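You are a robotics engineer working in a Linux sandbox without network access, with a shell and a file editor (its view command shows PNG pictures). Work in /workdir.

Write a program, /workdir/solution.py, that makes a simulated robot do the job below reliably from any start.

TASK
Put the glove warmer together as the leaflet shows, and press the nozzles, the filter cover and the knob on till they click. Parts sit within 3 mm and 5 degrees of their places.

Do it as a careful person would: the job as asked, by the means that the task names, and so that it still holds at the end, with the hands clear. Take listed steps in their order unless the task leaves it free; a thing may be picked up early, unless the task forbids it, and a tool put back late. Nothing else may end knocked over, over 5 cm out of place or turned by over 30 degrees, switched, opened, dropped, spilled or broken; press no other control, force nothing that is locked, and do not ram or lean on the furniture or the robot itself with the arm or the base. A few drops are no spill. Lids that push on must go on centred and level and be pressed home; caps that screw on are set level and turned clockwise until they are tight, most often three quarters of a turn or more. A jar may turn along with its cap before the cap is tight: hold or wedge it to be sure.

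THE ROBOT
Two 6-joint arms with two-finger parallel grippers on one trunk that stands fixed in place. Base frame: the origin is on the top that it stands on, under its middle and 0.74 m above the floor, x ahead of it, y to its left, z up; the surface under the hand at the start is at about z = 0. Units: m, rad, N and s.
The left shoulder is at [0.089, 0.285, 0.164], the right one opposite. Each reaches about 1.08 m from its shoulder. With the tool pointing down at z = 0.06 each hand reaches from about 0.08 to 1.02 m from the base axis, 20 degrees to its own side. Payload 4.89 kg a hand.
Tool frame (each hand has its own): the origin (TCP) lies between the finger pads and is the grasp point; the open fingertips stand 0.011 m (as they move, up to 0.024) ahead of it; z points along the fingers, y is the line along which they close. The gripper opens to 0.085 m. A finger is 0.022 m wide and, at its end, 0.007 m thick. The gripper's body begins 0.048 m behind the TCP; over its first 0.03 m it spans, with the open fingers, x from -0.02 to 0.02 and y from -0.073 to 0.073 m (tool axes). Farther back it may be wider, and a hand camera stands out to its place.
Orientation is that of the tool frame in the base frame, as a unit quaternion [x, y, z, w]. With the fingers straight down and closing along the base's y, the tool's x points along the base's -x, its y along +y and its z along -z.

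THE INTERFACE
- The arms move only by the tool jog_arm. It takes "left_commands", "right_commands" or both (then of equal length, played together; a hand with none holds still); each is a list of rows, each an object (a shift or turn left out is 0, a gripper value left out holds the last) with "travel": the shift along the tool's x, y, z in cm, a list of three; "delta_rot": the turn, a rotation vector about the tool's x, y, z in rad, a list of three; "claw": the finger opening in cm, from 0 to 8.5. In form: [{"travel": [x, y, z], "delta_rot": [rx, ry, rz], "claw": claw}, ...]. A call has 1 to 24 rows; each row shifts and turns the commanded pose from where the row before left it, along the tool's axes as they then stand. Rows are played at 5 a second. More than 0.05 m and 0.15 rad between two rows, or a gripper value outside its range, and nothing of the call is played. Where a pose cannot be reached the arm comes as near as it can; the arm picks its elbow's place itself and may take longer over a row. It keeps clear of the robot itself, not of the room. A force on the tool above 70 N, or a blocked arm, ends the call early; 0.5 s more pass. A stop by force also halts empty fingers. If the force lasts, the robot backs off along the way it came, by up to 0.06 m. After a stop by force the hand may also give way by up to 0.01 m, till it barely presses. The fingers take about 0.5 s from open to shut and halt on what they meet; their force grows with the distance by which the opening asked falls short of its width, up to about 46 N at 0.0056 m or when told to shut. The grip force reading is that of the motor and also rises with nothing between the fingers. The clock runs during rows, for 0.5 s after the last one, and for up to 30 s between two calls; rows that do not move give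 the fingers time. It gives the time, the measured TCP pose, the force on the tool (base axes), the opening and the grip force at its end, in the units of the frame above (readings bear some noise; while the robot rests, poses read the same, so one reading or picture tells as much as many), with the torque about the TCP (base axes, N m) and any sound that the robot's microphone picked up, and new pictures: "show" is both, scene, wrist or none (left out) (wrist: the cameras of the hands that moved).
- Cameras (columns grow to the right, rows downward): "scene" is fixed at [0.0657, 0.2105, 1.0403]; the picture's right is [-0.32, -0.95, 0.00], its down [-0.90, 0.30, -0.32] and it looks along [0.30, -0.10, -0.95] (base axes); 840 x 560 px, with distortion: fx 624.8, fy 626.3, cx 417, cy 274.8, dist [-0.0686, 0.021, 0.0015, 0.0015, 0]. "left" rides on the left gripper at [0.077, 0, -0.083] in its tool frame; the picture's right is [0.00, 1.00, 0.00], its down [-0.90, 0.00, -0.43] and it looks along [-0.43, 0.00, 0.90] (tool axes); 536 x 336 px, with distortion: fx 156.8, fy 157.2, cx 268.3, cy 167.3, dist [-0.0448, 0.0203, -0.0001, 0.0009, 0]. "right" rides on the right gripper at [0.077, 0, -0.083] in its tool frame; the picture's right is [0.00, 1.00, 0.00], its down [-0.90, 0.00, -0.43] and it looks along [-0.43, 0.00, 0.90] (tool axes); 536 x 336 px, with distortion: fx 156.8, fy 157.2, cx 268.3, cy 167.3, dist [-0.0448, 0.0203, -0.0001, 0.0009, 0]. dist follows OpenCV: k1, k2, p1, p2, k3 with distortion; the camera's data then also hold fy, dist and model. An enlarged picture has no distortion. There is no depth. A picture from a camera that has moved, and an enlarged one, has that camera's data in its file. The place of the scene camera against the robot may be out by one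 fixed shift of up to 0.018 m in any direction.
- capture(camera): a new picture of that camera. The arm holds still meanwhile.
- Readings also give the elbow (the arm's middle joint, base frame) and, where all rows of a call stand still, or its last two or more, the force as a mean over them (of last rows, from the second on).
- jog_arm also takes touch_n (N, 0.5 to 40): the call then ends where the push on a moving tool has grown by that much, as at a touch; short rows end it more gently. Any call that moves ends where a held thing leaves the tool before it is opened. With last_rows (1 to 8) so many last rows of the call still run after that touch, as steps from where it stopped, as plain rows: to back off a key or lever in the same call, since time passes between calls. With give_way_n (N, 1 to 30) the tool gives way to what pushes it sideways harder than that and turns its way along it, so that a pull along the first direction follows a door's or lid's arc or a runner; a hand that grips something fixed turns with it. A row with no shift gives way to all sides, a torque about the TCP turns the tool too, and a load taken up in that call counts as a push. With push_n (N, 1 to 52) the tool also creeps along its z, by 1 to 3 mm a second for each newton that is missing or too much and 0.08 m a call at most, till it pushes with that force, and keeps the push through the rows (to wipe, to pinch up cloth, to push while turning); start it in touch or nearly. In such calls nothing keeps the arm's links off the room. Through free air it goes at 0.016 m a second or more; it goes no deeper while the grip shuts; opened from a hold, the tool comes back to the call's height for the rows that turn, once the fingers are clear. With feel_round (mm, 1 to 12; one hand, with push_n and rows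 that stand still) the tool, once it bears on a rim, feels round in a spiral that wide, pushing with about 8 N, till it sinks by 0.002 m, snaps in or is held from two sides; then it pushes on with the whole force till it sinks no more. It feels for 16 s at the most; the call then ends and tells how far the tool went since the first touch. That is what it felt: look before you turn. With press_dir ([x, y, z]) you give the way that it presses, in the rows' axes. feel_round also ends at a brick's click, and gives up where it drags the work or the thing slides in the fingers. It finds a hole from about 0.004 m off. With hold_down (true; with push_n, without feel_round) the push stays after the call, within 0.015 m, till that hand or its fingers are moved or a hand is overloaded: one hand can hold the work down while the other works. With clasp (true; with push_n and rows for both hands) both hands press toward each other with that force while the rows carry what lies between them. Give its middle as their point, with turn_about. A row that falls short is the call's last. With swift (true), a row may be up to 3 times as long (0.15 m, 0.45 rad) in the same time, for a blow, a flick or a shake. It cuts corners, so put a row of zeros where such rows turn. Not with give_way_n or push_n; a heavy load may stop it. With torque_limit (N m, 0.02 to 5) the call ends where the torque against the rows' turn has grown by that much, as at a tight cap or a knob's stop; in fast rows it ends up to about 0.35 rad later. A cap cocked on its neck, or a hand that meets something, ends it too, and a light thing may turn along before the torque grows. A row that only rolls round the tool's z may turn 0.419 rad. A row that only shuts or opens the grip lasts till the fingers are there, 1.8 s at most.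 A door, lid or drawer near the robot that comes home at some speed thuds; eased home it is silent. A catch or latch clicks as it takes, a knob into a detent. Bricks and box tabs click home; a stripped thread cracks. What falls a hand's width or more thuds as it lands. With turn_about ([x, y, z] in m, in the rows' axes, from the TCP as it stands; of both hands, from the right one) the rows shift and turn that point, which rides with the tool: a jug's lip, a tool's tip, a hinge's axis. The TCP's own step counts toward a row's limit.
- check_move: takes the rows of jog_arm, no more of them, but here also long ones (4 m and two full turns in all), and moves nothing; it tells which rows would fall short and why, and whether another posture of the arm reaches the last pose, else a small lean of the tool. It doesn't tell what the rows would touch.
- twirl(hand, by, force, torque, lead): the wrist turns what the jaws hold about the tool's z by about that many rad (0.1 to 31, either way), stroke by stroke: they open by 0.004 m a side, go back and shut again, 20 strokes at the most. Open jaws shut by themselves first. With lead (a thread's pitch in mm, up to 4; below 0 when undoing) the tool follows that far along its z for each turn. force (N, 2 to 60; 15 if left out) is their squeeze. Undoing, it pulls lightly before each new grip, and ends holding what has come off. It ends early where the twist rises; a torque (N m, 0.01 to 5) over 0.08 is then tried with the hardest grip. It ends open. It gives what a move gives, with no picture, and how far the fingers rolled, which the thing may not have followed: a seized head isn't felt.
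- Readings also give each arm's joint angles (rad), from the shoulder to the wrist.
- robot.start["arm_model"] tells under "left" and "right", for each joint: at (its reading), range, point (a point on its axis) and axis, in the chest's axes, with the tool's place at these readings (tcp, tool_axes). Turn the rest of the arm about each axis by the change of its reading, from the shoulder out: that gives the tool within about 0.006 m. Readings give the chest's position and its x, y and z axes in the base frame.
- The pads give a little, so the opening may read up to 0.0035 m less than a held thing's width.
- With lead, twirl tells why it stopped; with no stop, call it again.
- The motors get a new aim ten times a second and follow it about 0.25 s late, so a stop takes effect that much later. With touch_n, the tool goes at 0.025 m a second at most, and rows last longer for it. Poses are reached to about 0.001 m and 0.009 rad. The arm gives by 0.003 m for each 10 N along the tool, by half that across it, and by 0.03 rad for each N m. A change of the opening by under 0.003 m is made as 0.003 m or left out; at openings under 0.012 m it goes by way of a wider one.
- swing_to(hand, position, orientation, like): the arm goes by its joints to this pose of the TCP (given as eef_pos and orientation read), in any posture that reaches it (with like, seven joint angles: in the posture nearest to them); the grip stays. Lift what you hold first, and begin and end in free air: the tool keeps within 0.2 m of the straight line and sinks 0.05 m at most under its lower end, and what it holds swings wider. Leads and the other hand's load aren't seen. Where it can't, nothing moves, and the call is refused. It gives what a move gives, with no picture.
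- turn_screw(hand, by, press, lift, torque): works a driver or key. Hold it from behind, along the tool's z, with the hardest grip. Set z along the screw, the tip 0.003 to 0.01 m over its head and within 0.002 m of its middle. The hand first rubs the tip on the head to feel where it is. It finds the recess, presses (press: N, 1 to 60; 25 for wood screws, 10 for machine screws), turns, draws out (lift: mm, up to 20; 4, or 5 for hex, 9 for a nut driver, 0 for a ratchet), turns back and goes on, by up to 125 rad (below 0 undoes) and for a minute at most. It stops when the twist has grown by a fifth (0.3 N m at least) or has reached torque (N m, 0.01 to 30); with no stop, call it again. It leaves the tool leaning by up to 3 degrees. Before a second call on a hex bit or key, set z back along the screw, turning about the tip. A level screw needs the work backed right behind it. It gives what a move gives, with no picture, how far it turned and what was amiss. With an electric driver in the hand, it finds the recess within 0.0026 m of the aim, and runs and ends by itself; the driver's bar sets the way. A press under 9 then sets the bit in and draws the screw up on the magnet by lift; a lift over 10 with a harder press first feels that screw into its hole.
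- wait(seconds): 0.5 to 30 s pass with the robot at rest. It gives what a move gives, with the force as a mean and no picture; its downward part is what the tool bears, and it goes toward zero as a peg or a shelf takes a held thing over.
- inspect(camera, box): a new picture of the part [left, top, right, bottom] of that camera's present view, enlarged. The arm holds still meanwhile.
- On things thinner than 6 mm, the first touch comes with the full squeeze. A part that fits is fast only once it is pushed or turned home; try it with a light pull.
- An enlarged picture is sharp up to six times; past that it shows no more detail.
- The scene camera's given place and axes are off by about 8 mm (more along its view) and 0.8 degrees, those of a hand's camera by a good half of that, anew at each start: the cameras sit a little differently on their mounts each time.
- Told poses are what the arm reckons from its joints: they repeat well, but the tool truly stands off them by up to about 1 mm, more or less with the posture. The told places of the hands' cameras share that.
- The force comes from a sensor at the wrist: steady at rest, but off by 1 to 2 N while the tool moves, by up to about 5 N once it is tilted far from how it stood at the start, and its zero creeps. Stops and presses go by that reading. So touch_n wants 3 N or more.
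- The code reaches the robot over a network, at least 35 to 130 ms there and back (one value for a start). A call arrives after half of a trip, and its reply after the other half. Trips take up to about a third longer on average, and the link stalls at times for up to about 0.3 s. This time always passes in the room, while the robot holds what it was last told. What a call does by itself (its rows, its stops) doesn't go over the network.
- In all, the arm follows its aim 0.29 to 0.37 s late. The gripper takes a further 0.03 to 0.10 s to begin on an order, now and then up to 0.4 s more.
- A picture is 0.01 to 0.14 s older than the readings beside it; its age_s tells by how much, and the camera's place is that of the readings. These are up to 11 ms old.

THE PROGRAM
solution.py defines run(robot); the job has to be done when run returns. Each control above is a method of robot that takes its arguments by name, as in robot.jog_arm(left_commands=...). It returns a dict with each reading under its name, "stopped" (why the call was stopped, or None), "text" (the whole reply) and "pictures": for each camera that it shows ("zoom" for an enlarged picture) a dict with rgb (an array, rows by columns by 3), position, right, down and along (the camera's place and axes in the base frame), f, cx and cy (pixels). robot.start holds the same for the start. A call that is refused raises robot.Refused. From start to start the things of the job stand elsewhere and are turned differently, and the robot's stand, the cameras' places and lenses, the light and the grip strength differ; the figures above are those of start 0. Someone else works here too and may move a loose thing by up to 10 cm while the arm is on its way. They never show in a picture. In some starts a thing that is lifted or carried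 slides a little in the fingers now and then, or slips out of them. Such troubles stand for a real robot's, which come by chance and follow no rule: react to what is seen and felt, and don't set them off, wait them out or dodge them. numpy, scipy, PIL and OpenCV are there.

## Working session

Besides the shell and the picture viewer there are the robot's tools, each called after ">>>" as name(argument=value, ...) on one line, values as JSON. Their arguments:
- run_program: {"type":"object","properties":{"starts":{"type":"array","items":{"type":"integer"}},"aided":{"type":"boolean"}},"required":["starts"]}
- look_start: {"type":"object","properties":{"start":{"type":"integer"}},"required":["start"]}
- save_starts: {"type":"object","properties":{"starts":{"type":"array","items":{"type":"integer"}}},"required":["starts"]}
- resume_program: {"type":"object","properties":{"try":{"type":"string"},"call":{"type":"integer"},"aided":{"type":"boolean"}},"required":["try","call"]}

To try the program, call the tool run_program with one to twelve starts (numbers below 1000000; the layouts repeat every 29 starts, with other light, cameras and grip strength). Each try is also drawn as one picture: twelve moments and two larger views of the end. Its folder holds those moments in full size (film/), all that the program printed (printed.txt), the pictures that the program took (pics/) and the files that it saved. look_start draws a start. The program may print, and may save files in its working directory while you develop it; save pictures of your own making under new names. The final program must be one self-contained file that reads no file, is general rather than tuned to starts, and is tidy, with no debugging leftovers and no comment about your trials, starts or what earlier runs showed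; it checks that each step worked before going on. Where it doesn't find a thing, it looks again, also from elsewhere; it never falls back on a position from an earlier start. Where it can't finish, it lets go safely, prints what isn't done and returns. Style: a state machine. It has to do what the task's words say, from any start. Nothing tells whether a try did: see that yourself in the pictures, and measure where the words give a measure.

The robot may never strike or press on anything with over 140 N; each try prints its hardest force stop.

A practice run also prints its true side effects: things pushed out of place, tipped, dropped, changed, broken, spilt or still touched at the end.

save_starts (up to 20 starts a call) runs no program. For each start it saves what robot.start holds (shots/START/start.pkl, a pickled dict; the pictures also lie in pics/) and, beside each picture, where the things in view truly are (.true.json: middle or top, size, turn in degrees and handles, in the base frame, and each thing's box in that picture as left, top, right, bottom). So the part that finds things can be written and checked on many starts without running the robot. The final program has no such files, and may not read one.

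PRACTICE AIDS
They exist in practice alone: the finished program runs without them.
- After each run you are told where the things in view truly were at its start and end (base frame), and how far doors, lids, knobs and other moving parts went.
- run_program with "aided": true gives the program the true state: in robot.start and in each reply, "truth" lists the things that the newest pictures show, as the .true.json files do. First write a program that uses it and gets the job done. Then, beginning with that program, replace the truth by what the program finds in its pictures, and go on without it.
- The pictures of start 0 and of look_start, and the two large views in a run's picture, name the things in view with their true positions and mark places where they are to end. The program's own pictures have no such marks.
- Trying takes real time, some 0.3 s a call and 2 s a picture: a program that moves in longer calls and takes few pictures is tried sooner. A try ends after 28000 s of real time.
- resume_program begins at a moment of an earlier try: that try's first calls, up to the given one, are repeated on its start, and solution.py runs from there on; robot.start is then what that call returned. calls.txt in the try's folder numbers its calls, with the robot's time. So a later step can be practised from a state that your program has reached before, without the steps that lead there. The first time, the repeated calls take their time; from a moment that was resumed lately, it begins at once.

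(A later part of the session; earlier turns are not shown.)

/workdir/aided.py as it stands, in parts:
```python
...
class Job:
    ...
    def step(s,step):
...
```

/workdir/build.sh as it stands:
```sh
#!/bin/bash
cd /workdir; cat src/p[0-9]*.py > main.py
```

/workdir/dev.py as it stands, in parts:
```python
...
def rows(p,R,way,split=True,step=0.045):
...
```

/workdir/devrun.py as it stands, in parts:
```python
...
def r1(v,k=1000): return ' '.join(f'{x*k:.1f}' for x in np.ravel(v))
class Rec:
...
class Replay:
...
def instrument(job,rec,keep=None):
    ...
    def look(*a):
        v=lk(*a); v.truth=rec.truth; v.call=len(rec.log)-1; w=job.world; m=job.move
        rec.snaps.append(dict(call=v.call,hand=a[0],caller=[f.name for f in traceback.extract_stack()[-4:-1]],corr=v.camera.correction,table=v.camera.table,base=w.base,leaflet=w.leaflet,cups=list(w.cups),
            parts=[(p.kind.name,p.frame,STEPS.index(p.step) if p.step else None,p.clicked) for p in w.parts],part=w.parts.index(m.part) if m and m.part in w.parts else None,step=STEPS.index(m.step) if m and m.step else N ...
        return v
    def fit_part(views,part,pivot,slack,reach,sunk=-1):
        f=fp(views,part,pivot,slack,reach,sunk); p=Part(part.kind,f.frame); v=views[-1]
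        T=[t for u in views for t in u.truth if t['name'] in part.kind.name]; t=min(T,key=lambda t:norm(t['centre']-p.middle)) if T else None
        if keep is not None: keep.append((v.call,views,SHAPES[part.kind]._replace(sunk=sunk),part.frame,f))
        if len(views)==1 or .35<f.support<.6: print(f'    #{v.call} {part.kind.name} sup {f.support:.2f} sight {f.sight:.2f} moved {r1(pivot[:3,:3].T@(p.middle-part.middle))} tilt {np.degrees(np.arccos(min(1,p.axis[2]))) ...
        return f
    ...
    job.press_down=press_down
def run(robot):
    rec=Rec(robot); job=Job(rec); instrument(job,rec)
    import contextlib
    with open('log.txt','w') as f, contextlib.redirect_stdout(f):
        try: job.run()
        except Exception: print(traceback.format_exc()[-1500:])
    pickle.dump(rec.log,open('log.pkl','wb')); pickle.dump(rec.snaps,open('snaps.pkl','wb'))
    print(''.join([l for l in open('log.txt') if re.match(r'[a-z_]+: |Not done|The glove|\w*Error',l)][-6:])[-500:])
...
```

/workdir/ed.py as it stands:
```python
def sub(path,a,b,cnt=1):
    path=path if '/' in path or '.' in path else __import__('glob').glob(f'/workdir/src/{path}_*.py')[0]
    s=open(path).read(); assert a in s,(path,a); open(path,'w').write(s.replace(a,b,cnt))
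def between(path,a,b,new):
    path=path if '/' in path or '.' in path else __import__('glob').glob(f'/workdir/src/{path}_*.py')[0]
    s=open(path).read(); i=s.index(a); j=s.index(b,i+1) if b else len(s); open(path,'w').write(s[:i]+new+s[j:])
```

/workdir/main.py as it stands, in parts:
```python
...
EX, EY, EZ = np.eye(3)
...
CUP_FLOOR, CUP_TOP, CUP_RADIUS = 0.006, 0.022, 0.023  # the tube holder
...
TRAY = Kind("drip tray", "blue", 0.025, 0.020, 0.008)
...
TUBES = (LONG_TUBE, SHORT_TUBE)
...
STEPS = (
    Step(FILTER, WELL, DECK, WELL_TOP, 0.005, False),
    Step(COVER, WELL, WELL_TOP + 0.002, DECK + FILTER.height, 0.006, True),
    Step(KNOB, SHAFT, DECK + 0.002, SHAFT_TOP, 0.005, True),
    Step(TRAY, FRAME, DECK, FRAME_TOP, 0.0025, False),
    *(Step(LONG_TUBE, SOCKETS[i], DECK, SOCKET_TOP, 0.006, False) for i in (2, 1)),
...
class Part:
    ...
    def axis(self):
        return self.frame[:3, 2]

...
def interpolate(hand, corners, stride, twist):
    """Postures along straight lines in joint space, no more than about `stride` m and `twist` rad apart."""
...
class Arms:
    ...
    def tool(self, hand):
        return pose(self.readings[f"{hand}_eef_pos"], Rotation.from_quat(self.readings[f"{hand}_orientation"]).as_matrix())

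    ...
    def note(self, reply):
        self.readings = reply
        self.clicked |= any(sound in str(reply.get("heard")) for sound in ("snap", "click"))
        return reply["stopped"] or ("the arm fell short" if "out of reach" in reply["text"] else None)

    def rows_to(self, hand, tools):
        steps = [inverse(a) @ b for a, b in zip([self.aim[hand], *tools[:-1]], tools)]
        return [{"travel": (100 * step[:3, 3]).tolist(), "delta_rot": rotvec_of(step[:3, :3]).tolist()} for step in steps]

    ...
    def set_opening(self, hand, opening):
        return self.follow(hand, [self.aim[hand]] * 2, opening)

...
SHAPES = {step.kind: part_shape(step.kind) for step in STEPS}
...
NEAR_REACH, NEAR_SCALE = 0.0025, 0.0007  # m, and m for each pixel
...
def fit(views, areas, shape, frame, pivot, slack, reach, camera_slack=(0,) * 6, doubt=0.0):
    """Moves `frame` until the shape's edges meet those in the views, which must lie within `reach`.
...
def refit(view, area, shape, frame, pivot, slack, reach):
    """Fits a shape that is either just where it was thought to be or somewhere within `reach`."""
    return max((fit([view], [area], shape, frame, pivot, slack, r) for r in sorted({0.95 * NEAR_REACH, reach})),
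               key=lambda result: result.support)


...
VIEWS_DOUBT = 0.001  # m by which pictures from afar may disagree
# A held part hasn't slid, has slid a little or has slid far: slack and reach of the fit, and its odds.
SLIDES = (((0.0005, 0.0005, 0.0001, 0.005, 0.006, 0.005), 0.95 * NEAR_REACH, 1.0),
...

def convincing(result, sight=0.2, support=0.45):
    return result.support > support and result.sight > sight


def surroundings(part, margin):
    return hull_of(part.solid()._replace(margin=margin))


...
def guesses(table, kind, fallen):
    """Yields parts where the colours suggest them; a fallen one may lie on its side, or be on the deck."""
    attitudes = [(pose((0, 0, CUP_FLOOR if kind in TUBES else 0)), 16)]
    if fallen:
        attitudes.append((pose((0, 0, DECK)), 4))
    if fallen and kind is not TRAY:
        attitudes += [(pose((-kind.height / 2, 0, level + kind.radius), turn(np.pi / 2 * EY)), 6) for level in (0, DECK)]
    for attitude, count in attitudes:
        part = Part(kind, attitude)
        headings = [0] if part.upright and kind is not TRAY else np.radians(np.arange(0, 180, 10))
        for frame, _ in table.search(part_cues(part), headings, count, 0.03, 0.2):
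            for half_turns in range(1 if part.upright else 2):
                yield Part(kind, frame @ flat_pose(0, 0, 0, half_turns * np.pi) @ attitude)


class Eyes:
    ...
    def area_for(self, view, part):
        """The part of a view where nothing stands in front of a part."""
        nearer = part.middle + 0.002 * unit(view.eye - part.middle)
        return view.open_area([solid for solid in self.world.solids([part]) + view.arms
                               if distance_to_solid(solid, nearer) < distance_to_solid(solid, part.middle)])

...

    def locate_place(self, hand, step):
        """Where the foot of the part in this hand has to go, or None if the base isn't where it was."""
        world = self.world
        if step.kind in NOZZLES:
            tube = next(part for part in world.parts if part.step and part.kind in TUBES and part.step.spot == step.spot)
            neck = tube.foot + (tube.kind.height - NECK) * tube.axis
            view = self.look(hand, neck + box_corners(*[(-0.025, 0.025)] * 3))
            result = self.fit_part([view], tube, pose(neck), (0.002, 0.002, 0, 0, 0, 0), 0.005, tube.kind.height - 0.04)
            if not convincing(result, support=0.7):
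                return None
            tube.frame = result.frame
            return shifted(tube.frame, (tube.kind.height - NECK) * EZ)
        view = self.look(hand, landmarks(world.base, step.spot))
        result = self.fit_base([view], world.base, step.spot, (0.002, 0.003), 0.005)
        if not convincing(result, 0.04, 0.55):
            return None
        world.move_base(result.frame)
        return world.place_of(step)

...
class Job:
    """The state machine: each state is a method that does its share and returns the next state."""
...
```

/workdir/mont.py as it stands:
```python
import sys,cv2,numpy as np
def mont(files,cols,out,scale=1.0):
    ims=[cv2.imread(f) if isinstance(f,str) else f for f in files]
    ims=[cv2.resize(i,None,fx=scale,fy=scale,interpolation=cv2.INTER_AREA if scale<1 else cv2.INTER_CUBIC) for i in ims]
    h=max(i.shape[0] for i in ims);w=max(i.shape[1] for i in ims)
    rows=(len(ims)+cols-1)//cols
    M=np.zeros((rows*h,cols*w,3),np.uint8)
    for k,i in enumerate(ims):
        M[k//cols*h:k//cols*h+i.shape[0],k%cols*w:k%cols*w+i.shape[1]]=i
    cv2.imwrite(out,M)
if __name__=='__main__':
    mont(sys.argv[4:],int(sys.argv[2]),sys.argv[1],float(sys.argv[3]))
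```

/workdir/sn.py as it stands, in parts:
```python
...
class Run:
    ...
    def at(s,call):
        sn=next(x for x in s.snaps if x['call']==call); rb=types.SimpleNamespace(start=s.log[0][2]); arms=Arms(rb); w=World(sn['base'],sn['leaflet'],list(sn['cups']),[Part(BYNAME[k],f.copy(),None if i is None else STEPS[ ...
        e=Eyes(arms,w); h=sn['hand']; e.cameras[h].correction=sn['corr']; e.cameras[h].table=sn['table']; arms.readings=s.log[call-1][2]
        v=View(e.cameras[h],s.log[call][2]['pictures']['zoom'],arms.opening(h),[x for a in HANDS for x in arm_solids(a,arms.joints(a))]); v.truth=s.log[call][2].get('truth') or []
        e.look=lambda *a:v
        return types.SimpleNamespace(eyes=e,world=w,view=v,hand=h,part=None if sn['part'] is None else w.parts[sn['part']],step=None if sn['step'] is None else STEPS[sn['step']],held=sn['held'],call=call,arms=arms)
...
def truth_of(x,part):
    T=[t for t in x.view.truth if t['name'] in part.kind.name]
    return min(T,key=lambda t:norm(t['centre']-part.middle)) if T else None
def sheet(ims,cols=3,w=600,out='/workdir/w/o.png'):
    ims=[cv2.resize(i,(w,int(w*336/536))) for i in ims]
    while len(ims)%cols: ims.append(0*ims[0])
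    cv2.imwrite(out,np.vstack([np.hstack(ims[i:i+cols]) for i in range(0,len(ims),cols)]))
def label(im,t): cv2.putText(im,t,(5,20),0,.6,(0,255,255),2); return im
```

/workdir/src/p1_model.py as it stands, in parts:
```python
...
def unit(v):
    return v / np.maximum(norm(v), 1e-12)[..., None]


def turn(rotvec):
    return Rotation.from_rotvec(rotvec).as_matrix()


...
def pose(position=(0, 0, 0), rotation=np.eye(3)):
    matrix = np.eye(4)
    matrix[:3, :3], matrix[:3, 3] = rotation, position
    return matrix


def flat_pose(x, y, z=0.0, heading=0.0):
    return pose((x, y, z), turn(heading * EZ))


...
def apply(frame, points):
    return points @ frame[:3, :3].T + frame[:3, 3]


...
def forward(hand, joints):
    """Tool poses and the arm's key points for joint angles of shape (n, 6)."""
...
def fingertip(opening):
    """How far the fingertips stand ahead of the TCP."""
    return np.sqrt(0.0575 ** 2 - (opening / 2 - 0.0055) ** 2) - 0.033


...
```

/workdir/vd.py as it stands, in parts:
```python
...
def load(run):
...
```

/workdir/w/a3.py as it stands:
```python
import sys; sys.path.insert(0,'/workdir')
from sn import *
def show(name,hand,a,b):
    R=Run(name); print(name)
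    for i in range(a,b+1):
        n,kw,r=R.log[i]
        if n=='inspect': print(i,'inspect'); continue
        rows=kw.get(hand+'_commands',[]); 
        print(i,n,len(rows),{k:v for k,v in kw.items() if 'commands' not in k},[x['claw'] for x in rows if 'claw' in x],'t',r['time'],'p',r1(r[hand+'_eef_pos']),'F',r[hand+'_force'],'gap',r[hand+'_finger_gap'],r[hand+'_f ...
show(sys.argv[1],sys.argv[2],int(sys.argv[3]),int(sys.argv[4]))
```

```bash
cd /workdir && grep -B7 -A14 "carry: stopped" runs/024_start37/log.txt | cut -c1-180; echo; grep -B9 -A1 -E "^(insert|align): " runs/024_start34/log.txt | cut -c1-180; grep -E 'ASIDE|set_down|moved$' -A1 runs/024_start27/log.txt | cut -c1-180
```

```text
approach: the drip tray has been moved
recover [170-171] t=254.8 cpu 0.0 
plan [172-171] t=254.8 cpu 0.2 == drip tray left cost 2.3 lean 40 pick 92 at [ 0.403 -0.168  0.   ] 
    #174 base(1) sup 1.00 sight 0.32 moved 1.4 1.1 yaw -79.45 | err 0.6 0.9 yaw -79.0
    #176 drip tray sup 1.00 sight 0.81 moved 1.2 1.4 0.0 tilt 0.0 | err 1.6 -0.9 0.0 tilt 0
grasp [177-181] t=269.1 cpu 0.0 gap 0.0499
   >> 182 270.5 stopped in row 4 (left hand): the held thing left the tool; the commanded pose is now the measured one None
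carry: stopped in row 4 (left hand): the held thing left the tool; the commanded pose is now the measured one
recover [183-184] t=273.2 cpu 0.0 
plan [185-184] t=273.2 cpu 0.0 
search [185-192] t=285.6 cpu 0.8 
plan [193-192] t=285.6 cpu 0.2 == drip tray right cost 3.2 lean 40 pick -89 at [ 0.393 -0.148  0.   ] 
    #197 base(1) sup 0.00 sight 0.00 moved 0.0 0.0 yaw -79.43 | err -0.8 -0.1 yaw -79.0
    #199 drip tray sup 1.00 sight 1.00 moved -1.7 -2.4 0.0 tilt 0.0 | err -1.5 -1.5 0.0 tilt 0
grasp [200-203] t=306.9 cpu 0.0 gap 0.0499
    #208 base(1) sup 0.79 sight 0.46 moved 1.0 0.0 yaw -79.40 | err 0.2 -0.1 yaw -79.0
    #210 drip tray sup 0.65 sight 0.47 moved -1.6 -0.1 0.0 tilt 0.4 | err 0.7 -3.0 7.0 tilt 5
    #210 drip tray sup 0.96 sight 0.71 moved -4.0 -0.8 -7.3 tilt 4.0 | err -0.5 -0.7 -0.3 tilt 5
    #210 drip tray sup 0.98 sight 0.71 moved -3.9 -0.7 -7.2 tilt 4.8 | err -0.4 -0.7 -0.3 tilt 5
    #215 base(1) sup 0.73 sight 0.44 moved -0.1 -0.1 yaw -79.29 | err 0.1 -0.2 yaw -79.0
insert [211-215] t=324.3 cpu 0.1 off 0.2 0.3 0.5 rot -0.1 0.2 -0.2 F [1.7 0.8 0.3] -> PRESS
    peak [0.6, -0.6, 19.6] at 0.2 -0.1 -1.1 end 0.2 -0.1 -1.1 5 False

    #151 timer knob sup 1.00 sight 1.00 moved -0.2 -0.4 0.0 tilt 0.0 | err 0.7 0.4 -0.0 tilt 0
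plan [152-151] t=233.6 cpu 0.3 == drip tray left cost 1.7 lean -10 pick 78 at [0.432 0.029 0.   ] 
    #157 base(1) sup 0.95 sight 0.36 moved -1.5 0.1 yaw -87.78 | err -0.5 0.1 yaw -88.0
    #159 drip tray sup 0.82 sight 1.00 moved -0.5 -0.9 0.0 tilt 0.0 | err -1.4 -0.4 -0.0 tilt 0
grasp [160-163] t=256.9 cpu 0.0 gap 0.05
    #167 base(1) sup 0.88 sight 0.46 moved -1.7 -0.1 yaw -87.82 | err -0.6 -0.0 yaw -88.0
    #169 drip tray sup 0.99 sight 0.79 moved 0.0 -0.8 -0.1 tilt 0.6 | err -1.3 -0.6 -0.5 tilt 0
    #169 drip tray sup 0.99 sight 0.79 moved 0.2 -0.8 -0.3 tilt 0.7 | err -1.2 -0.7 -0.7 tilt 0
    #169 drip tray sup 0.99 sight 0.79 moved 0.2 -0.8 -0.3 tilt 0.7 | err -1.2 -0.7 -0.7 tilt 0
insert: the drip tray doesn't go in
recover [174-175] t=271.5 cpu 0.0 
--
    #276 long tube sup 0.94 sight 1.00 moved 0.0 -0.3 0.0 tilt 0.0 | err -0.7 0.3 -0.0 tilt 0
plan [277-276] t=400.9 cpu 0.8 == short tube left cost 1.0 lean -20 pick -50 at [0.242 0.384 0.006] 
    #280 base(1) sup 0.00 sight 0.00 moved 0.0 0.0 yaw -87.73 | err -0.2 0.1 yaw -88.0
    #282 short tube sup 0.95 sight 1.00 moved -1.5 -0.6 0.0 tilt 0.0 | err -1.2 0.4 -0.5 tilt 0
grasp [283-287] t=420.2 cpu 0.0 gap 0.0303
    #291 base(1) sup 0.87 sight 0.27 moved -0.7 0.1 yaw -87.80 | err -0.8 0.3 yaw -88.0
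    #293 short tube sup 0.25 sight 0.80 moved -0.8 0.3 0.0 tilt 0.4 | err -0.2 1.2 16.6 tilt 1
    #293 short tube sup 0.31 sight 0.78 moved -2.7 0.2 3.2 tilt 0.7 | err -0.7 -0.7 19.8 tilt 1
    #293 short tube sup 0.33 sight 0.61 moved -35.4 1.9 15.1 tilt 17.8 | err -12.2 -31.3 31.8 tilt 1
align: the short tube can't be made out between the fingers
recover [294-295] t=431.3 cpu 0.0 
plan [296-295] t=431.3 cpu 0.0 
    #299 base(1) sup 0.88 sight 0.23 moved 0.1 0.3 yaw -87.79 | err -0.7 0.6 yaw -88.0
    #301 short tube sup 0.32 sight 0.82 moved -0.8 0.1 0.0 tilt 0.5 | err 0.4 0.8 17.5 tilt 1
    #301 short tube sup 0.44 sight 0.84 moved -1.8 0.1 -4.8 tilt 1.5 | err -0.5 0.3 12.7 tilt 1
    #301 short tube sup 0.48 sight 0.76 moved -4.3 0.3 -7.8 tilt 4.0 | err -2.7 -0.9 9.7 tilt 1
align: the short tube can't be made out between the fingers
recover [302-303] t=439.9 cpu 0.0 
plan [304-303] t=439.9 cpu 0.0 
    #307 base(1) sup 0.90 sight 0.31 moved -0.3 -0.3 yaw -87.82 | err -1.0 0.3 yaw -88.0
    #309 short tube sup 0.41 sight 0.82 moved -0.1 -0.0 0.1 tilt 0.4 | err -1.2 0.8 17.6 tilt 1
    #309 short tube sup 0.48 sight 0.82 moved -2.1 -0.1 -1.9 tilt 1.0 | err -0.1 -1.0 15.6 tilt 1
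    #309 short tube sup 0.51 sight 0.81 moved 0.3 0.5 -1.9 tilt 15.4 | err -1.9 0.7 15.6 tilt 1
insert: the short tube doesn't go in
recover [355-356] t=519.9 cpu 0.0 
plan [58-57] t=101.8 cpu 4.5 == short tube left cost 4.9 lean 60 pick 110 at [0.168 0.356 0.006] ASIDE
    #61 base(1) sup 0.00 sight 0.00 moved 0.0 0.0 yaw -92.28 | err 0.9 -0.1 yaw -92.0
--
set_down [73-74] t=137.7 cpu 0.0 off -0.3 0.1 -0.1 rot -0.1 0.1 0.0 F [0.5 1.2 0. ] -> RELEASE
    #78 short tube sup 0.96 sight 1.00 moved -0.5 -0.0 0.0 tilt 0.0 | err 0.5 -0.0 -0.5 tilt 0
--
approach: the teal nozzle has been moved
recover [458-459] t=672.1 cpu 0.0 
```

```bash
cd /workdir && python w/a3.py 024_start34 left 164 190 | cut -c1-200; grep -A22 "insert: the drip" runs/024_start34/log.txt | cut -c1-170;  grep -A12 "insert: the short" runs/024_start34/log.txt | cut -c1-170; cat dv.py | head -30; python - <<'E'
from sn import *
R=Run('024_start34'); ims=[]
for c in (167,169,293,301,309):
    x=R.at(c); ims.append(label(cv2.cvtColor(R.log[c][2]['pictures']['zoom']['rgb'],cv2.COLOR_RGB2BGR),str(c)))
sheet(ims,3,520)
E
```

```text
024_start34
164 jog_arm 9 {} [] t 259.6 p 241.3 120.2 121.7 F [0.6, 0.5, 0.3] gap 0.05 40.8 T [-0.08, 0.07, -0.02]   
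165 wait 0 {'seconds': 0.5} [] t 260.6 p 241.4 120.1 121.8 F [0.7, 0.6, 0.1] gap 0.05 40.5 T [-0.1, 0.08, -0.02]   
166 wait 0 {'seconds': 0.5} [] t 261.7 p 241.3 120.1 121.8 F [0.4, 0.6, 0.0] gap 0.05 40.5 T [-0.1, 0.04, -0.02]   
167 inspect
168 wait 0 {'seconds': 0.5} [] t 263.0 p 241.4 120.1 121.8 F [0.5, 0.4, 0.3] gap 0.05 40.3 T [-0.07, 0.06, -0.02]   
169 inspect
170 jog_arm 1 {} [] t 264.1 p 239.7 143.8 110.5 F [0.4, -0.1, 0.8] gap 0.05 40.7 T [0.04, 0.05, -0.02]   
171 jog_arm 6 {'touch_n': 7} [] t 266.0 p 240.0 144.7 95.3 F [-0.1, 0.4, 0.6] gap 0.05 40.9 T [-0.05, 0.0, -0.01]   
172 jog_arm 8 {'touch_n': 4} [] t 267.3 p 240.1 145.0 92.8 F [0.2, 0.2, 0.8] gap 0.05 40.9 T [-0.02, 0.05, -0.02] stopped in row 4 (  
173 jog_arm 7 {'touch_n': 7} [] t 268.7 p 240.1 144.7 91.8 F [0.6, 0.0, -0.5] gap 0.05 40.8 T [-0.1, 0.08, -0.02] stopped in row 4 (  
174 wait 0 {'seconds': 0.5} [] t 269.7 p 240.2 144.6 92.1 F [0.5, 0.1, -0.4] gap 0.05 40.8 T [-0.05, 0.06, -0.02]   
175 jog_arm 5 {} [] t 271.5 p 239.7 144.7 152.7 F [-0.6, 0.3, -0.4] gap 0.05 41.2 T [-0.06, -0.09, 0.0]   
176 jog_arm 3 {} [] t 272.8 p 239.7 119.3 121.3 F [0.8, 0.7, -0.3] gap 0.05 40.6 T [-0.1, 0.1, -0.03]   
177 wait 0 {'seconds': 0.5} [] t 273.9 p 239.6 119.3 121.3 F [0.3, 0.7, -0.1] gap 0.05 40.8 T [-0.1, 0.05, -0.02]   
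178 wait 0 {'seconds': 0.5} [] t 275.0 p 239.6 119.3 121.3 F [0.5, 0.7, -0.1] gap 0.05 41.1 T [-0.1, 0.08, -0.03]   
179 inspect
180 wait 0 {'seconds': 0.5} [] t 276.2 p 239.6 119.3 121.3 F [0.5, 0.7, -0.3] gap 0.05 40.8 T [-0.11, 0.07, -0.03]   
181 inspect
182 jog_arm 1 {} [] t 277.3 p 239.7 144.4 111.3 F [-0.3, 1.0, -0.1] gap 0.05 41.1 T [-0.15, -0.04, -0.01]   
183 jog_arm 6 {'touch_n': 7} [] t 279.2 p 239.6 144.7 95.7 F [-0.2, 0.4, 0.3] gap 0.05 41.1 T [-0.06, -0.02, 0.0]   
184 jog_arm 8 {'touch_n': 4} [] t 280.6 p 239.8 144.7 92.5 F [-0.3, 0.0, 0.8] gap 0.05 40.9 T [0.01, -0.07, 0.0] stopped in row 4 (  
185 jog_arm 7 {'touch_n': 7} [] t 281.9 p 239.6 144.6 92.1 F [0.5, 0.6, -0.1] gap 0.05 40.9 T [-0.1, 0.06, -0.03] stopped in row 4 (  
186 jog_arm 3 {'touch_n': 7} [] t 283.3 p 240.5 144.7 95.4 F [-0.1, 0.7, 0.3] gap 0.05 40.1 T [-0.11, 0.0, -0.02]   
187 jog_arm 3 {} [] t 284.6 p 240.5 144.7 95.4 F [0.0, 0.6, 0.4] gap 0.05 40.7 T [-0.08, 0.0, -0.02]   
188 jog_arm 3 {} [] t 285.9 p 240.5 144.7 95.3 F [0.1, 0.7, -0.1] gap 0.05 41.2 T [-0.12, 0.01, -0.02]   
189 jog_arm 8 {'touch_n': 4} [] t 287.3 p 240.5 144.8 92.2 F [0.3, 0.3, 1.5] gap 0.05 40.4 T [-0.03, 0.06, -0.02] stopped in row 4 (  
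190 jog_arm 6 {'touch_n': 7} [] t 288.5 p 240.9 144.6 91.9 F [0.2, 0.9, 0.3] gap 0.05 40.6 T [-0.17, 0.0, -0.02] stopped in row 3 (  
insert: the drip tray doesn't go in
recover [174-175] t=271.5 cpu 0.0 
plan [176-175] t=271.5 cpu 0.0 
    #179 base(1) sup 0.83 sight 0.46 moved 0.0 -0.0 yaw -87.79 | err -0.6 -0.1 yaw -88.0
    #181 drip tray sup 0.97 sight 0.79 moved 0.1 0.1 -0.0 tilt 0.6 | err -0.9 -0.6 0.0 tilt 0
    #181 drip tray sup 0.97 sight 0.79 moved 0.1 0.1 -0.0 tilt 0.6 | err -0.8 -0.6 0.0 tilt 0
    #181 drip tray sup 0.97 sight 0.79 moved 0.1 0.1 -0.0 tilt 0.6 | err -0.8 -0.6 0.0 tilt 0
    #208 base(1) sup 0.81 sight 0.39 moved -0.6 0.3 yaw -87.80 | err -1.2 0.2 yaw -88.0
insert [182-208] t=312.1 cpu 0.2 off -0.2 -0.2 -0.4 rot 0.0 -0.0 0.0 F [-0.3  0.1  0.7] -> PRESS
    peak [-3.5, -1.2, 17.3] at 0.4 -0.3 -0.3 end 0.4 -0.3 -0.3 4 False
press [209-212] t=317.1 cpu 0.0 off 0.2 -0.3 -0.5 rot -0.1 0.1 0.0 F [-0.1  0.8  1.8] -> RELEASE
    #216 drip tray sup 0.96 sight 1.00 moved 0.2 1.0 0.0 tilt 0.0 | err -0.2 0.1 -0.0 tilt 0
plan [217-216] t=320.9 cpu 0.2 == long tube left cost 0.2 lean 0 pick -160 at [0.374 0.39  0.006] 
    #220 base(1) sup 0.96 sight 0.59 moved -0.4 0.2 yaw -87.85 | err -1.0 0.1 yaw -88.0
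    #222 long tube sup 0.99 sight 1.00 moved -1.1 0.0 0.0 tilt 0.0 | err -1.1 0.8 0.0 tilt 0
grasp [223-226] t=337.0 cpu 0.0 gap 0.0303
    #230 base(1) sup 0.97 sight 0.35 moved 0.2 0.3 yaw -87.73 | err -0.4 0.2 yaw -88.0
    #232 long tube sup 0.84 sight 0.81 moved -0.8 0.0 -0.0 tilt 0.3 | err -1.0 0.6 -0.5 tilt 0
    #232 long tube sup 0.84 sight 0.81 moved -0.9 0.0 0.1 tilt 0.2 | err -1.2 0.7 -0.4 tilt 0
    #232 long tube sup 0.84 sight 0.81 moved -0.9 0.0 0.2 tilt 0.2 | err -1.2 0.7 -0.3 tilt 0
    #239 base(1) sup 0.86 sight 0.59 moved -0.6 -0.0 yaw -87.86 | err -1.0 0.2 yaw -88.0
insert [233-239] t=354.2 cpu 0.1 off -0.1 0.1 0.2 rot -0.1 -0.1 0.0 F [-0.3  1.2  0.5] -> PRESS
    peak [-3.1, 2.9, 16.1] at 0.0 -0.1 -0.1 end 0.0 -0.1 -0.1 4 False
insert: the short tube doesn't go in
recover [355-356] t=519.9 cpu 0.0 
plan [357-356] t=519.9 cpu 0.0 
    #360 base(1) sup 0.97 sight 0.30 moved -0.4 -0.3 yaw -87.90 | err -1.2 0.1 yaw -88.0
    #362 short tube sup 0.34 sight 0.80 moved 0.6 0.4 0.1 tilt 0.3 | err 0.1 -0.3 15.6 tilt 1
    #362 short tube sup 0.62 sight 0.77 moved -0.1 0.4 1.3 tilt 0.2 | err 0.5 -0.8 16.8 tilt 1
    #362 short tube sup 0.96 sight 0.86 moved 1.7 0.7 -14.9 tilt 0.7 | err -0.7 0.5 0.6 tilt 1
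    #366 base(1) sup 0.98 sight 0.30 moved -0.1 0.1 yaw -87.93 | err -1.3 0.3 yaw -88.0
    #368 short tube sup 0.97 sight 0.85 moved -0.0 -0.2 -0.0 tilt 0.5 | err -0.7 0.4 0.2 tilt 1
    #368 short tube sup 0.97 sight 0.85 moved -0.0 -0.2 -0.0 tilt 0.5 | err -0.7 0.4 0.1 tilt 1
    #368 short tube sup 0.98 sight 0.85 moved -0.1 -0.2 0.0 tilt 0.5 | err -0.6 0.4 0.2 tilt 1
    #373 base(1) sup 1.00 sight 0.05 moved 0.5 -0.4 yaw -87.92 | err -0.7 -0.2 yaw -88.0
insert [369-373] t=537.4 cpu 0.1 off 0.1 -0.2 -0.0 rot 0.0 0.1 0.1 F [-0.3  0.5  0.8] -> PRESS
"""draw fits of a replayed run: python dv.py RUN call [call ...]"""
from devrun import *
import io,contextlib
from mont import mont
def draw(v,shape=None,frame=None,area=None,reach=.0012,im=None):
    im=np.ascontiguousarray((255*(v.rgb[...,::-1]/255)**.8).astype('u1')) if im is None else im
    area=v.open_area() if area is None else area
    cv2.drawContours(im,cv2.findContours(area.astype('u1'),cv2.RETR_LIST,cv2.CHAIN_APPROX_NONE)[0],-1,(255,255,0),1)
    if shape:
        P,W,o,wo,_=measure(v,area,shape,frame,reach)
        for p,e,k in zip(v.project(P)[0],o,wo): cv2.circle(im,tuple((p*16).round().astype(int)),24,(0,0,255) if np.isnan(e) else ((0,255,0) if k==1 else (255,255,0)) if abs(e)<.0005 else (255,0,255),-1,cv2.LINE_AA,4)
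    return im
if __name__=='__main__':
    keep=[]
    with contextlib.redirect_stdout(io.StringIO()): job,rec=replay(sys.argv[1],keep)
    ims=[]
    for c in map(int,sys.argv[2:]):
        for call,views,shape,f0,f in keep:
            if call==c: ims.append(draw(views[-1],shape,f.frame)); cv2.putText(ims[-1],f'{c} {f.support:.2f}',(5,20),0,.7,(0,255,255),2)
    h=min(i.shape[0] for i in ims); ims=[cv2.resize(i,(700,int(700*i.shape[0]/i.shape[1]))) for i in ims]
    while len(ims)%2: ims.append(0*ims[0])
    cv2.imwrite('w/o.png',np.vstack([np.hstack(ims[i:i+2]) for i in range(0,len(ims),2)]))
```

View /workdir/w/o.png

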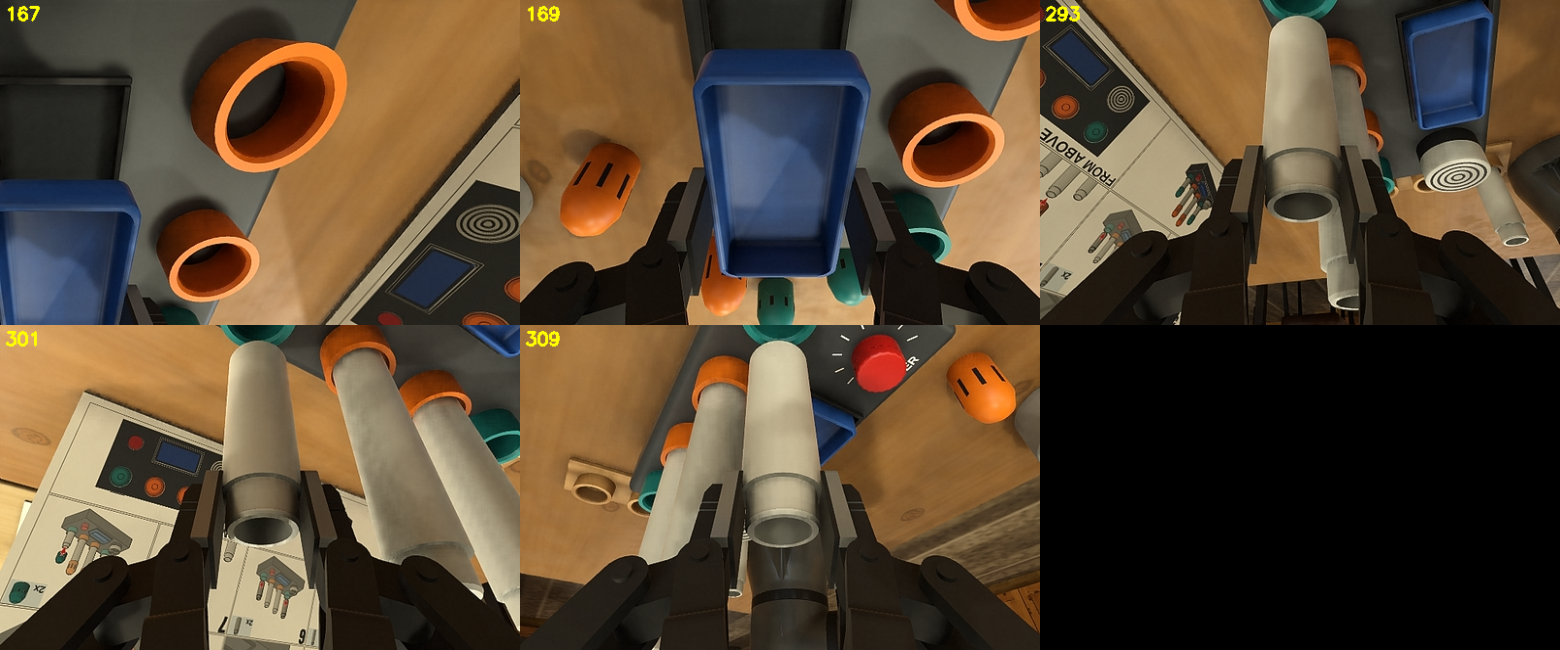

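```bash
cd /workdir && grep -B4 -A7 "teal nozzle has been moved" runs/024_start27/log.txt | cut -c1-170; python - <<'E'
from ed import *
between('p5','# A held part hasn','\n\ndef convincing','''# A held part hasn't slid, has slid a little or has slid far: its odds, and where along the part's
# axis the fit starts, with its slack and reach.
SLIDES = ((1.0, 0, (0.0005, 0.0005, 0.0001, 0.005, 0.006, 0.005), 0.95 * NEAR_REACH),
          (0.9, 0, (0.002, 0.0005, 0.005, 0.005, 0.025, 0.005), 0.008),
          (0.78, 0, (0.008, 0.0005, 0.01, 0.005, 0.12, 0.005), 0.016),
          *((0.75, shift, (0.004, 0.0005, 0.006, 0.005, 0.06, 0.005), 0.008) for shift in (-0.01, -0.018, -0.026, 0.01)))
''')
between('p5','    def fit_part(','    def locate_place(','''    def fit_part(self, views, part, pivot, slack, reach, sunk=-1, change=pose()):
        """Fits a part, beginning at its frame as altered by `change`."""
        areas = [self.area_for(view, part) for view in views]
        problem = SHAPES[part.kind]._replace(sunk=sunk), part.frame @ change, pivot, slack, reach
        return refit(*views, *areas, *problem) if len(views) == 1 else fit(views, areas, *problem, doubt=VIEWS_DOUBT)

    def fit_resting(self, views, part, reach):
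        """Fits a part that stands on a known level, or that lies either way round and may be propped up."""
        if part.upright:
            sunk = part.step.mouth - part.step.seat if part.step else CUP_TOP if part.kind in TUBES else -1
            slack = reach, reach, 0, 0, 0, 0.15 if part.kind is TRAY else 0
            return self.fit_part(views, part, pose(part.middle), slack, reach, sunk)
        slack = reach, reach, reach / 2, 0.05, 0.05, 0.15
        return max((self.fit_part(views, part, pose(part.middle), slack, reach, change=change)
                    for change in (pose(), pose(part.kind.height * EZ, turn(np.pi * EX)))),
                   key=lambda result: result.support)

    def locate(self, hand, part, reach=0.008):
        """Looks closely at a resting part, and notes where it is if the fit is convincing."""
        result = self.fit_resting([self.look(hand, surroundings(part, reach))], part, reach)
        if convincing(result):
            part.frame = result.frame
        return result

    def locate_held(self, hand, part):
        """Looks how a part lies between the pads, where it can only slide and tilt; False if it isn't there."""
        view = self.look(hand, surroundings(part, 0.008))
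        pads = apply(view.tool, (fingertip(2 * part.kind.radius) - 0.008) * EZ)
        across = unit(np.cross(view.tool[:3, 1], part.axis))
        pivot = pose(pads, np.column_stack([across, np.cross(part.axis, across), part.axis]))
        result, best = None, -1
        for odds, shift, slack, reach in SLIDES:
            trial = self.fit_part([view], part, pivot, slack, reach, change=pose(shift * EZ))
            merit = trial.support * trial.sight ** 0.5 * odds
            if merit > best:
                result, best = trial, merit
            if result.support > 0.9 and convincing(result, sight=0.4):
                break
        if convincing(result):
            part.frame = result.frame
        return convincing(result)

''')
sub('p5','''            for half_turns in range(1 if part.upright else 2):
                yield Part(kind, frame @ flat_pose(0, 0, 0, half_turns * np.pi) @ attitude)
''','''            yield Part(kind, frame @ attitude)
''')
sub('devrun.py','''def fit_part(views,part,pivot,slack,reach,sunk=-1):
        f=fp(views,part,pivot,slack,reach,sunk);''','''def fit_part(views,part,pivot,slack,reach,sunk=-1,change=pose()):
        f=fp(views,part,pivot,slack,reach,sunk,change);''')
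sub('devrun.py','np.degrees(np.arccos(min(1,p.axis[2])))','np.degrees(np.arccos(np.clip(p.axis[2],-1,1)))')
sub('devrun.py','''def run(robot):
    rec=Rec(robot); job=Job(rec); instrument(job,rec)''','''def dropper(job,rec):
    import json,os
    todo={int(k):v for k,v in json.load(open('/workdir/w/drop.json')).items()} if os.path.exists('/workdir/w/drop.json') else {}
    a=job.arms; tr=a.travel
    def travel(hand,corners):
        m=job.move
        if job.held is None or hand!=m.hand or not m.step or STEPS.index(m.step) not in todo: return tr(hand,corners)
        k=todo.pop(STEPS.index(m.step)); tools=list(forward(hand,interpolate(hand,corners,.04,.135))[0])[1:]; k=min(k,len(tools)-1)
        tools=tools[:k+4]; tools+=tools[-1:]*2; rows=a.rows_to(hand,tools); rows[k]['claw']=100*(2*m.part.kind.radius+.012); rows[-1]['claw']=0
        a.note(rec.jog_arm(**{hand+'_commands':rows})); a.aim[hand]=a.tool(hand); a.set_opening(hand,0); print('    DROP',m.part.kind.name,'at',tools[k][:3,3].round(3))
        return 'dropped on purpose'
    a.travel=travel
def run(robot):
    rec=Rec(robot); job=Job(rec); instrument(job,rec); dropper(job,rec)''')
E
./build.sh; python - <<'E'
from sn import *
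R=Run('024_start34')
for c in (169,293,301,309):
    x=R.at(c); p=x.part; p.frame=x.arms.tool(x.hand)@x.held; t=time.time(); ok=x.eyes.locate_held(x.hand,p); print(c,ok,r1(p.middle-truth_of(x,p)['centre']),round(time.time()-t,2))
E
echo '{"4":1,"6":2,"8":1,"10":3}' > w/drop.json
```

```text
plan [450-449] t=650.4 cpu 0.8 == teal nozzle left cost 1.5 lean 10 pick 110 at [ 0.132 -0.037  0.   ] 
    #457 base(1) sup 1.00 sight 0.06 moved 0.8 -0.5 yaw -92.55 | err 1.4 -0.4 yaw -92.0
    #457 teal nozzle sup 0.00 sight 1.00 moved 0.0 0.0 0.0 tilt 0.0 | err -46.8 44.7 0.0 tilt 0
    #457 teal nozzle sup 1.00 sight 0.75 moved 3.5 -5.7 0.0 tilt 0.0 | err 0.5 0.3 0.0 tilt 0
approach: the teal nozzle has been moved
recover [458-459] t=672.1 cpu 0.0 
plan [460-459] t=672.1 cpu 0.7 == teal nozzle left cost 1.4 lean 10 pick 120 at [ 0.179 -0.082  0.   ] 
    #462 base(1) sup 1.00 sight 0.07 moved 0.4 -0.4 yaw -92.37 | err 0.9 -0.2 yaw -92.0
    #464 teal nozzle sup 0.83 sight 1.00 moved 0.5 -0.3 0.0 tilt 0.0 | err 1.0 -0.1 0.0 tilt 0
grasp [465-468] t=685.2 cpu 0.0 gap 0.0372
    #472 short tube sup 0.87 sight 1.00 moved 0.8 -0.1 0.0 tilt 0.0 | err 1.3 -0.5 -0.5 tilt 0
    #474 teal nozzle sup 0.69 sight 0.65 moved -0.1 0.6 0.0 tilt 0.6 | err 0.8 -0.6 0.0 tilt 0
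169 True -1.3 -0.6 -0.5 0.08
293 True -0.7 0.6 -0.4 0.14
301 True -0.2 1.0 -0.5 0.19
309 True -1.0 -0.0 0.4 0.13
```

>>> run_program(starts=[1,3], aided=true)

```text
start 1: the program ran to its end; ended at 574 s after 362 calls; force stops 0; side effects: none; picture: runs/025_start1/film.png
truly, at the start (base frame, m): warmer base middle [0.256, 0.141, 0.04], turned -82.0 degrees; short tube middle [0.224, 0.37, 0.056], turned -85.0 degrees; long tube middle [0.421, 0.388, 0.083], turned -85.0 degrees; long tube middle [0.355, 0.382, 0.083], turned -85.0 degrees; short tube middle [0.29, 0.376, 0.056], turned -85.0 degrees; air filter middle [0.288, 0.517, 0.014], turned -91.0 degrees; drip tray middle [0.393, -0.094, 0.01], turned -93.0 degrees; nozzle middle [0.216, -0.074, 0.03], turned -90.0 degrees; nozzle middle [0.321, -0.165, 0.03], turned -75.0 degrees; nozzle middle [0.309, -0.064, 0.024], turned -93.0 degrees; filter cover middle [0.384, 0.51, 0.01], turned -106.0 degrees; timer knob middle [0.404, -0.223, 0.01], turned -90.0 degrees; leaflet middle [0.57, 0.043, 0.133], turned -84.0 degrees; leaflet middle [0.851, 0.15, 0.133], turned 90.0 degrees; clamp bar middle [1.015, 0.45, 0.012], turned 90.0 degrees
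truly, at the end (base frame, m): warmer base middle [0.256, 0.141, 0.04], turned -82.0 degrees; short tube middle [0.311, 0.037, 0.105], turned -138.0 degrees; long tube middle [0.291, 0.183, 0.132], turned 57.0 degrees; long tube middle [0.302, 0.11, 0.132], turned -136.0 degrees; short tube middle [0.33, 0.286, 0.016], turned 19.0 degrees; drip tray middle [0.221, 0.129, 0.065], turned -82.0 degrees; nozzle middle [0.216, -0.074, 0.03], turned -90.0 degrees; nozzle middle [0.321, -0.165, 0.03], turned -75.0 degrees; nozzle middle [0.309, -0.064, 0.024], turned -93.0 degrees; filter cover middle [0.206, 0.235, 0.079], turned -168.0 degrees; timer knob middle [0.235, 0.029, 0.067], turned -42.0 degrees
plan: there is no room to take the short tube
plan: there is no room to take the short tube
plan: there is no room to take the short tube
plan: there is no room to take the short tube
plan: there is no room to take the short tube
Not done: short tube, orange nozzle, orange nozzle, teal nozzle, teal nozzle.

start 3: the program ran to its end; ended at 545 s after 359 calls; force stops 0; side effects: none; picture: runs/025_start3/film.png
truly, at the start (base frame, m): warmer base middle [0.239, 0.141, 0.04], turned -104.0 degrees; short tube middle [0.219, 0.365, 0.056], turned -87.0 degrees; long tube middle [0.416, 0.375, 0.083], turned -87.0 degrees; long tube middle [0.35, 0.372, 0.083], turned -87.0 degrees; short tube middle [0.285, 0.369, 0.056], turned -87.0 degrees; air filter middle [0.215, 0.467, 0.014], turned -70.0 degrees; drip tray middle [0.416, 0.001, 0.01], turned -81.0 degrees; nozzle middle [0.362, -0.131, 0.024], turned -96.0 degrees; nozzle middle [0.241, -0.088, 0.03], turned -79.0 degrees; nozzle middle [0.424, -0.124, 0.03], turned -73.0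 degrees; nozzle middle [0.299, -0.109, 0.024], turned -95.0 degrees; filter cover middle [0.335, 0.509, 0.01], turned -95.0 degrees; timer knob middle [0.461, -0.193, 0.01], turned -129.0 degrees; leaflet middle [0.594, 0.167, 0.133], turned -91.0 degrees; tube holder middle [0.317, 0.37, 0.011], turned -87.0 degrees; leaflet middle [0.851, 0.15, 0.133], turned 90.0 degrees
truly, at the end (base frame, m): warmer base middle [0.239, 0.141, 0.04], turned -104.0 degrees; short tube middle [0.252, 0.024, 0.105], turned -150.0 degrees; long tube middle [0.288, 0.168, 0.132], turned -62.0 degrees; long tube middle [0.27, 0.095, 0.132], turned -141.0 degrees; short tube middle [0.317, 0.305, 0.047], turned -103.0 degrees; drip tray middle [0.202, 0.143, 0.065], turned -104.0 degrees; nozzle middle [0.362, -0.131, 0.024], turned -96.0 degrees; nozzle middle [0.241, -0.088, 0.03], turned -79.0 degrees; nozzle middle [0.424, -0.124, 0.03], turned -73.0 degrees; nozzle middle [0.299, -0.109, 0.024], turned -95.0 degrees; filter cover middle [0.228, 0.247, 0.079], turned -149.0 degrees; timer knob middle [0.179, 0.045, 0.067], turned -98.0 degrees; leaflet middle [0.594, 0.167, 0.133], turned -91.0 degrees
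plan: there is no room to take the short tube
plan: there is no room to take the short tube
plan: there is no room to take the short tube
plan: there is no room to take the short tube
plan: there is no room to take the short tube
Not done: short tube, orange nozzle, orange nozzle, teal nozzle, teal nozzle.
```

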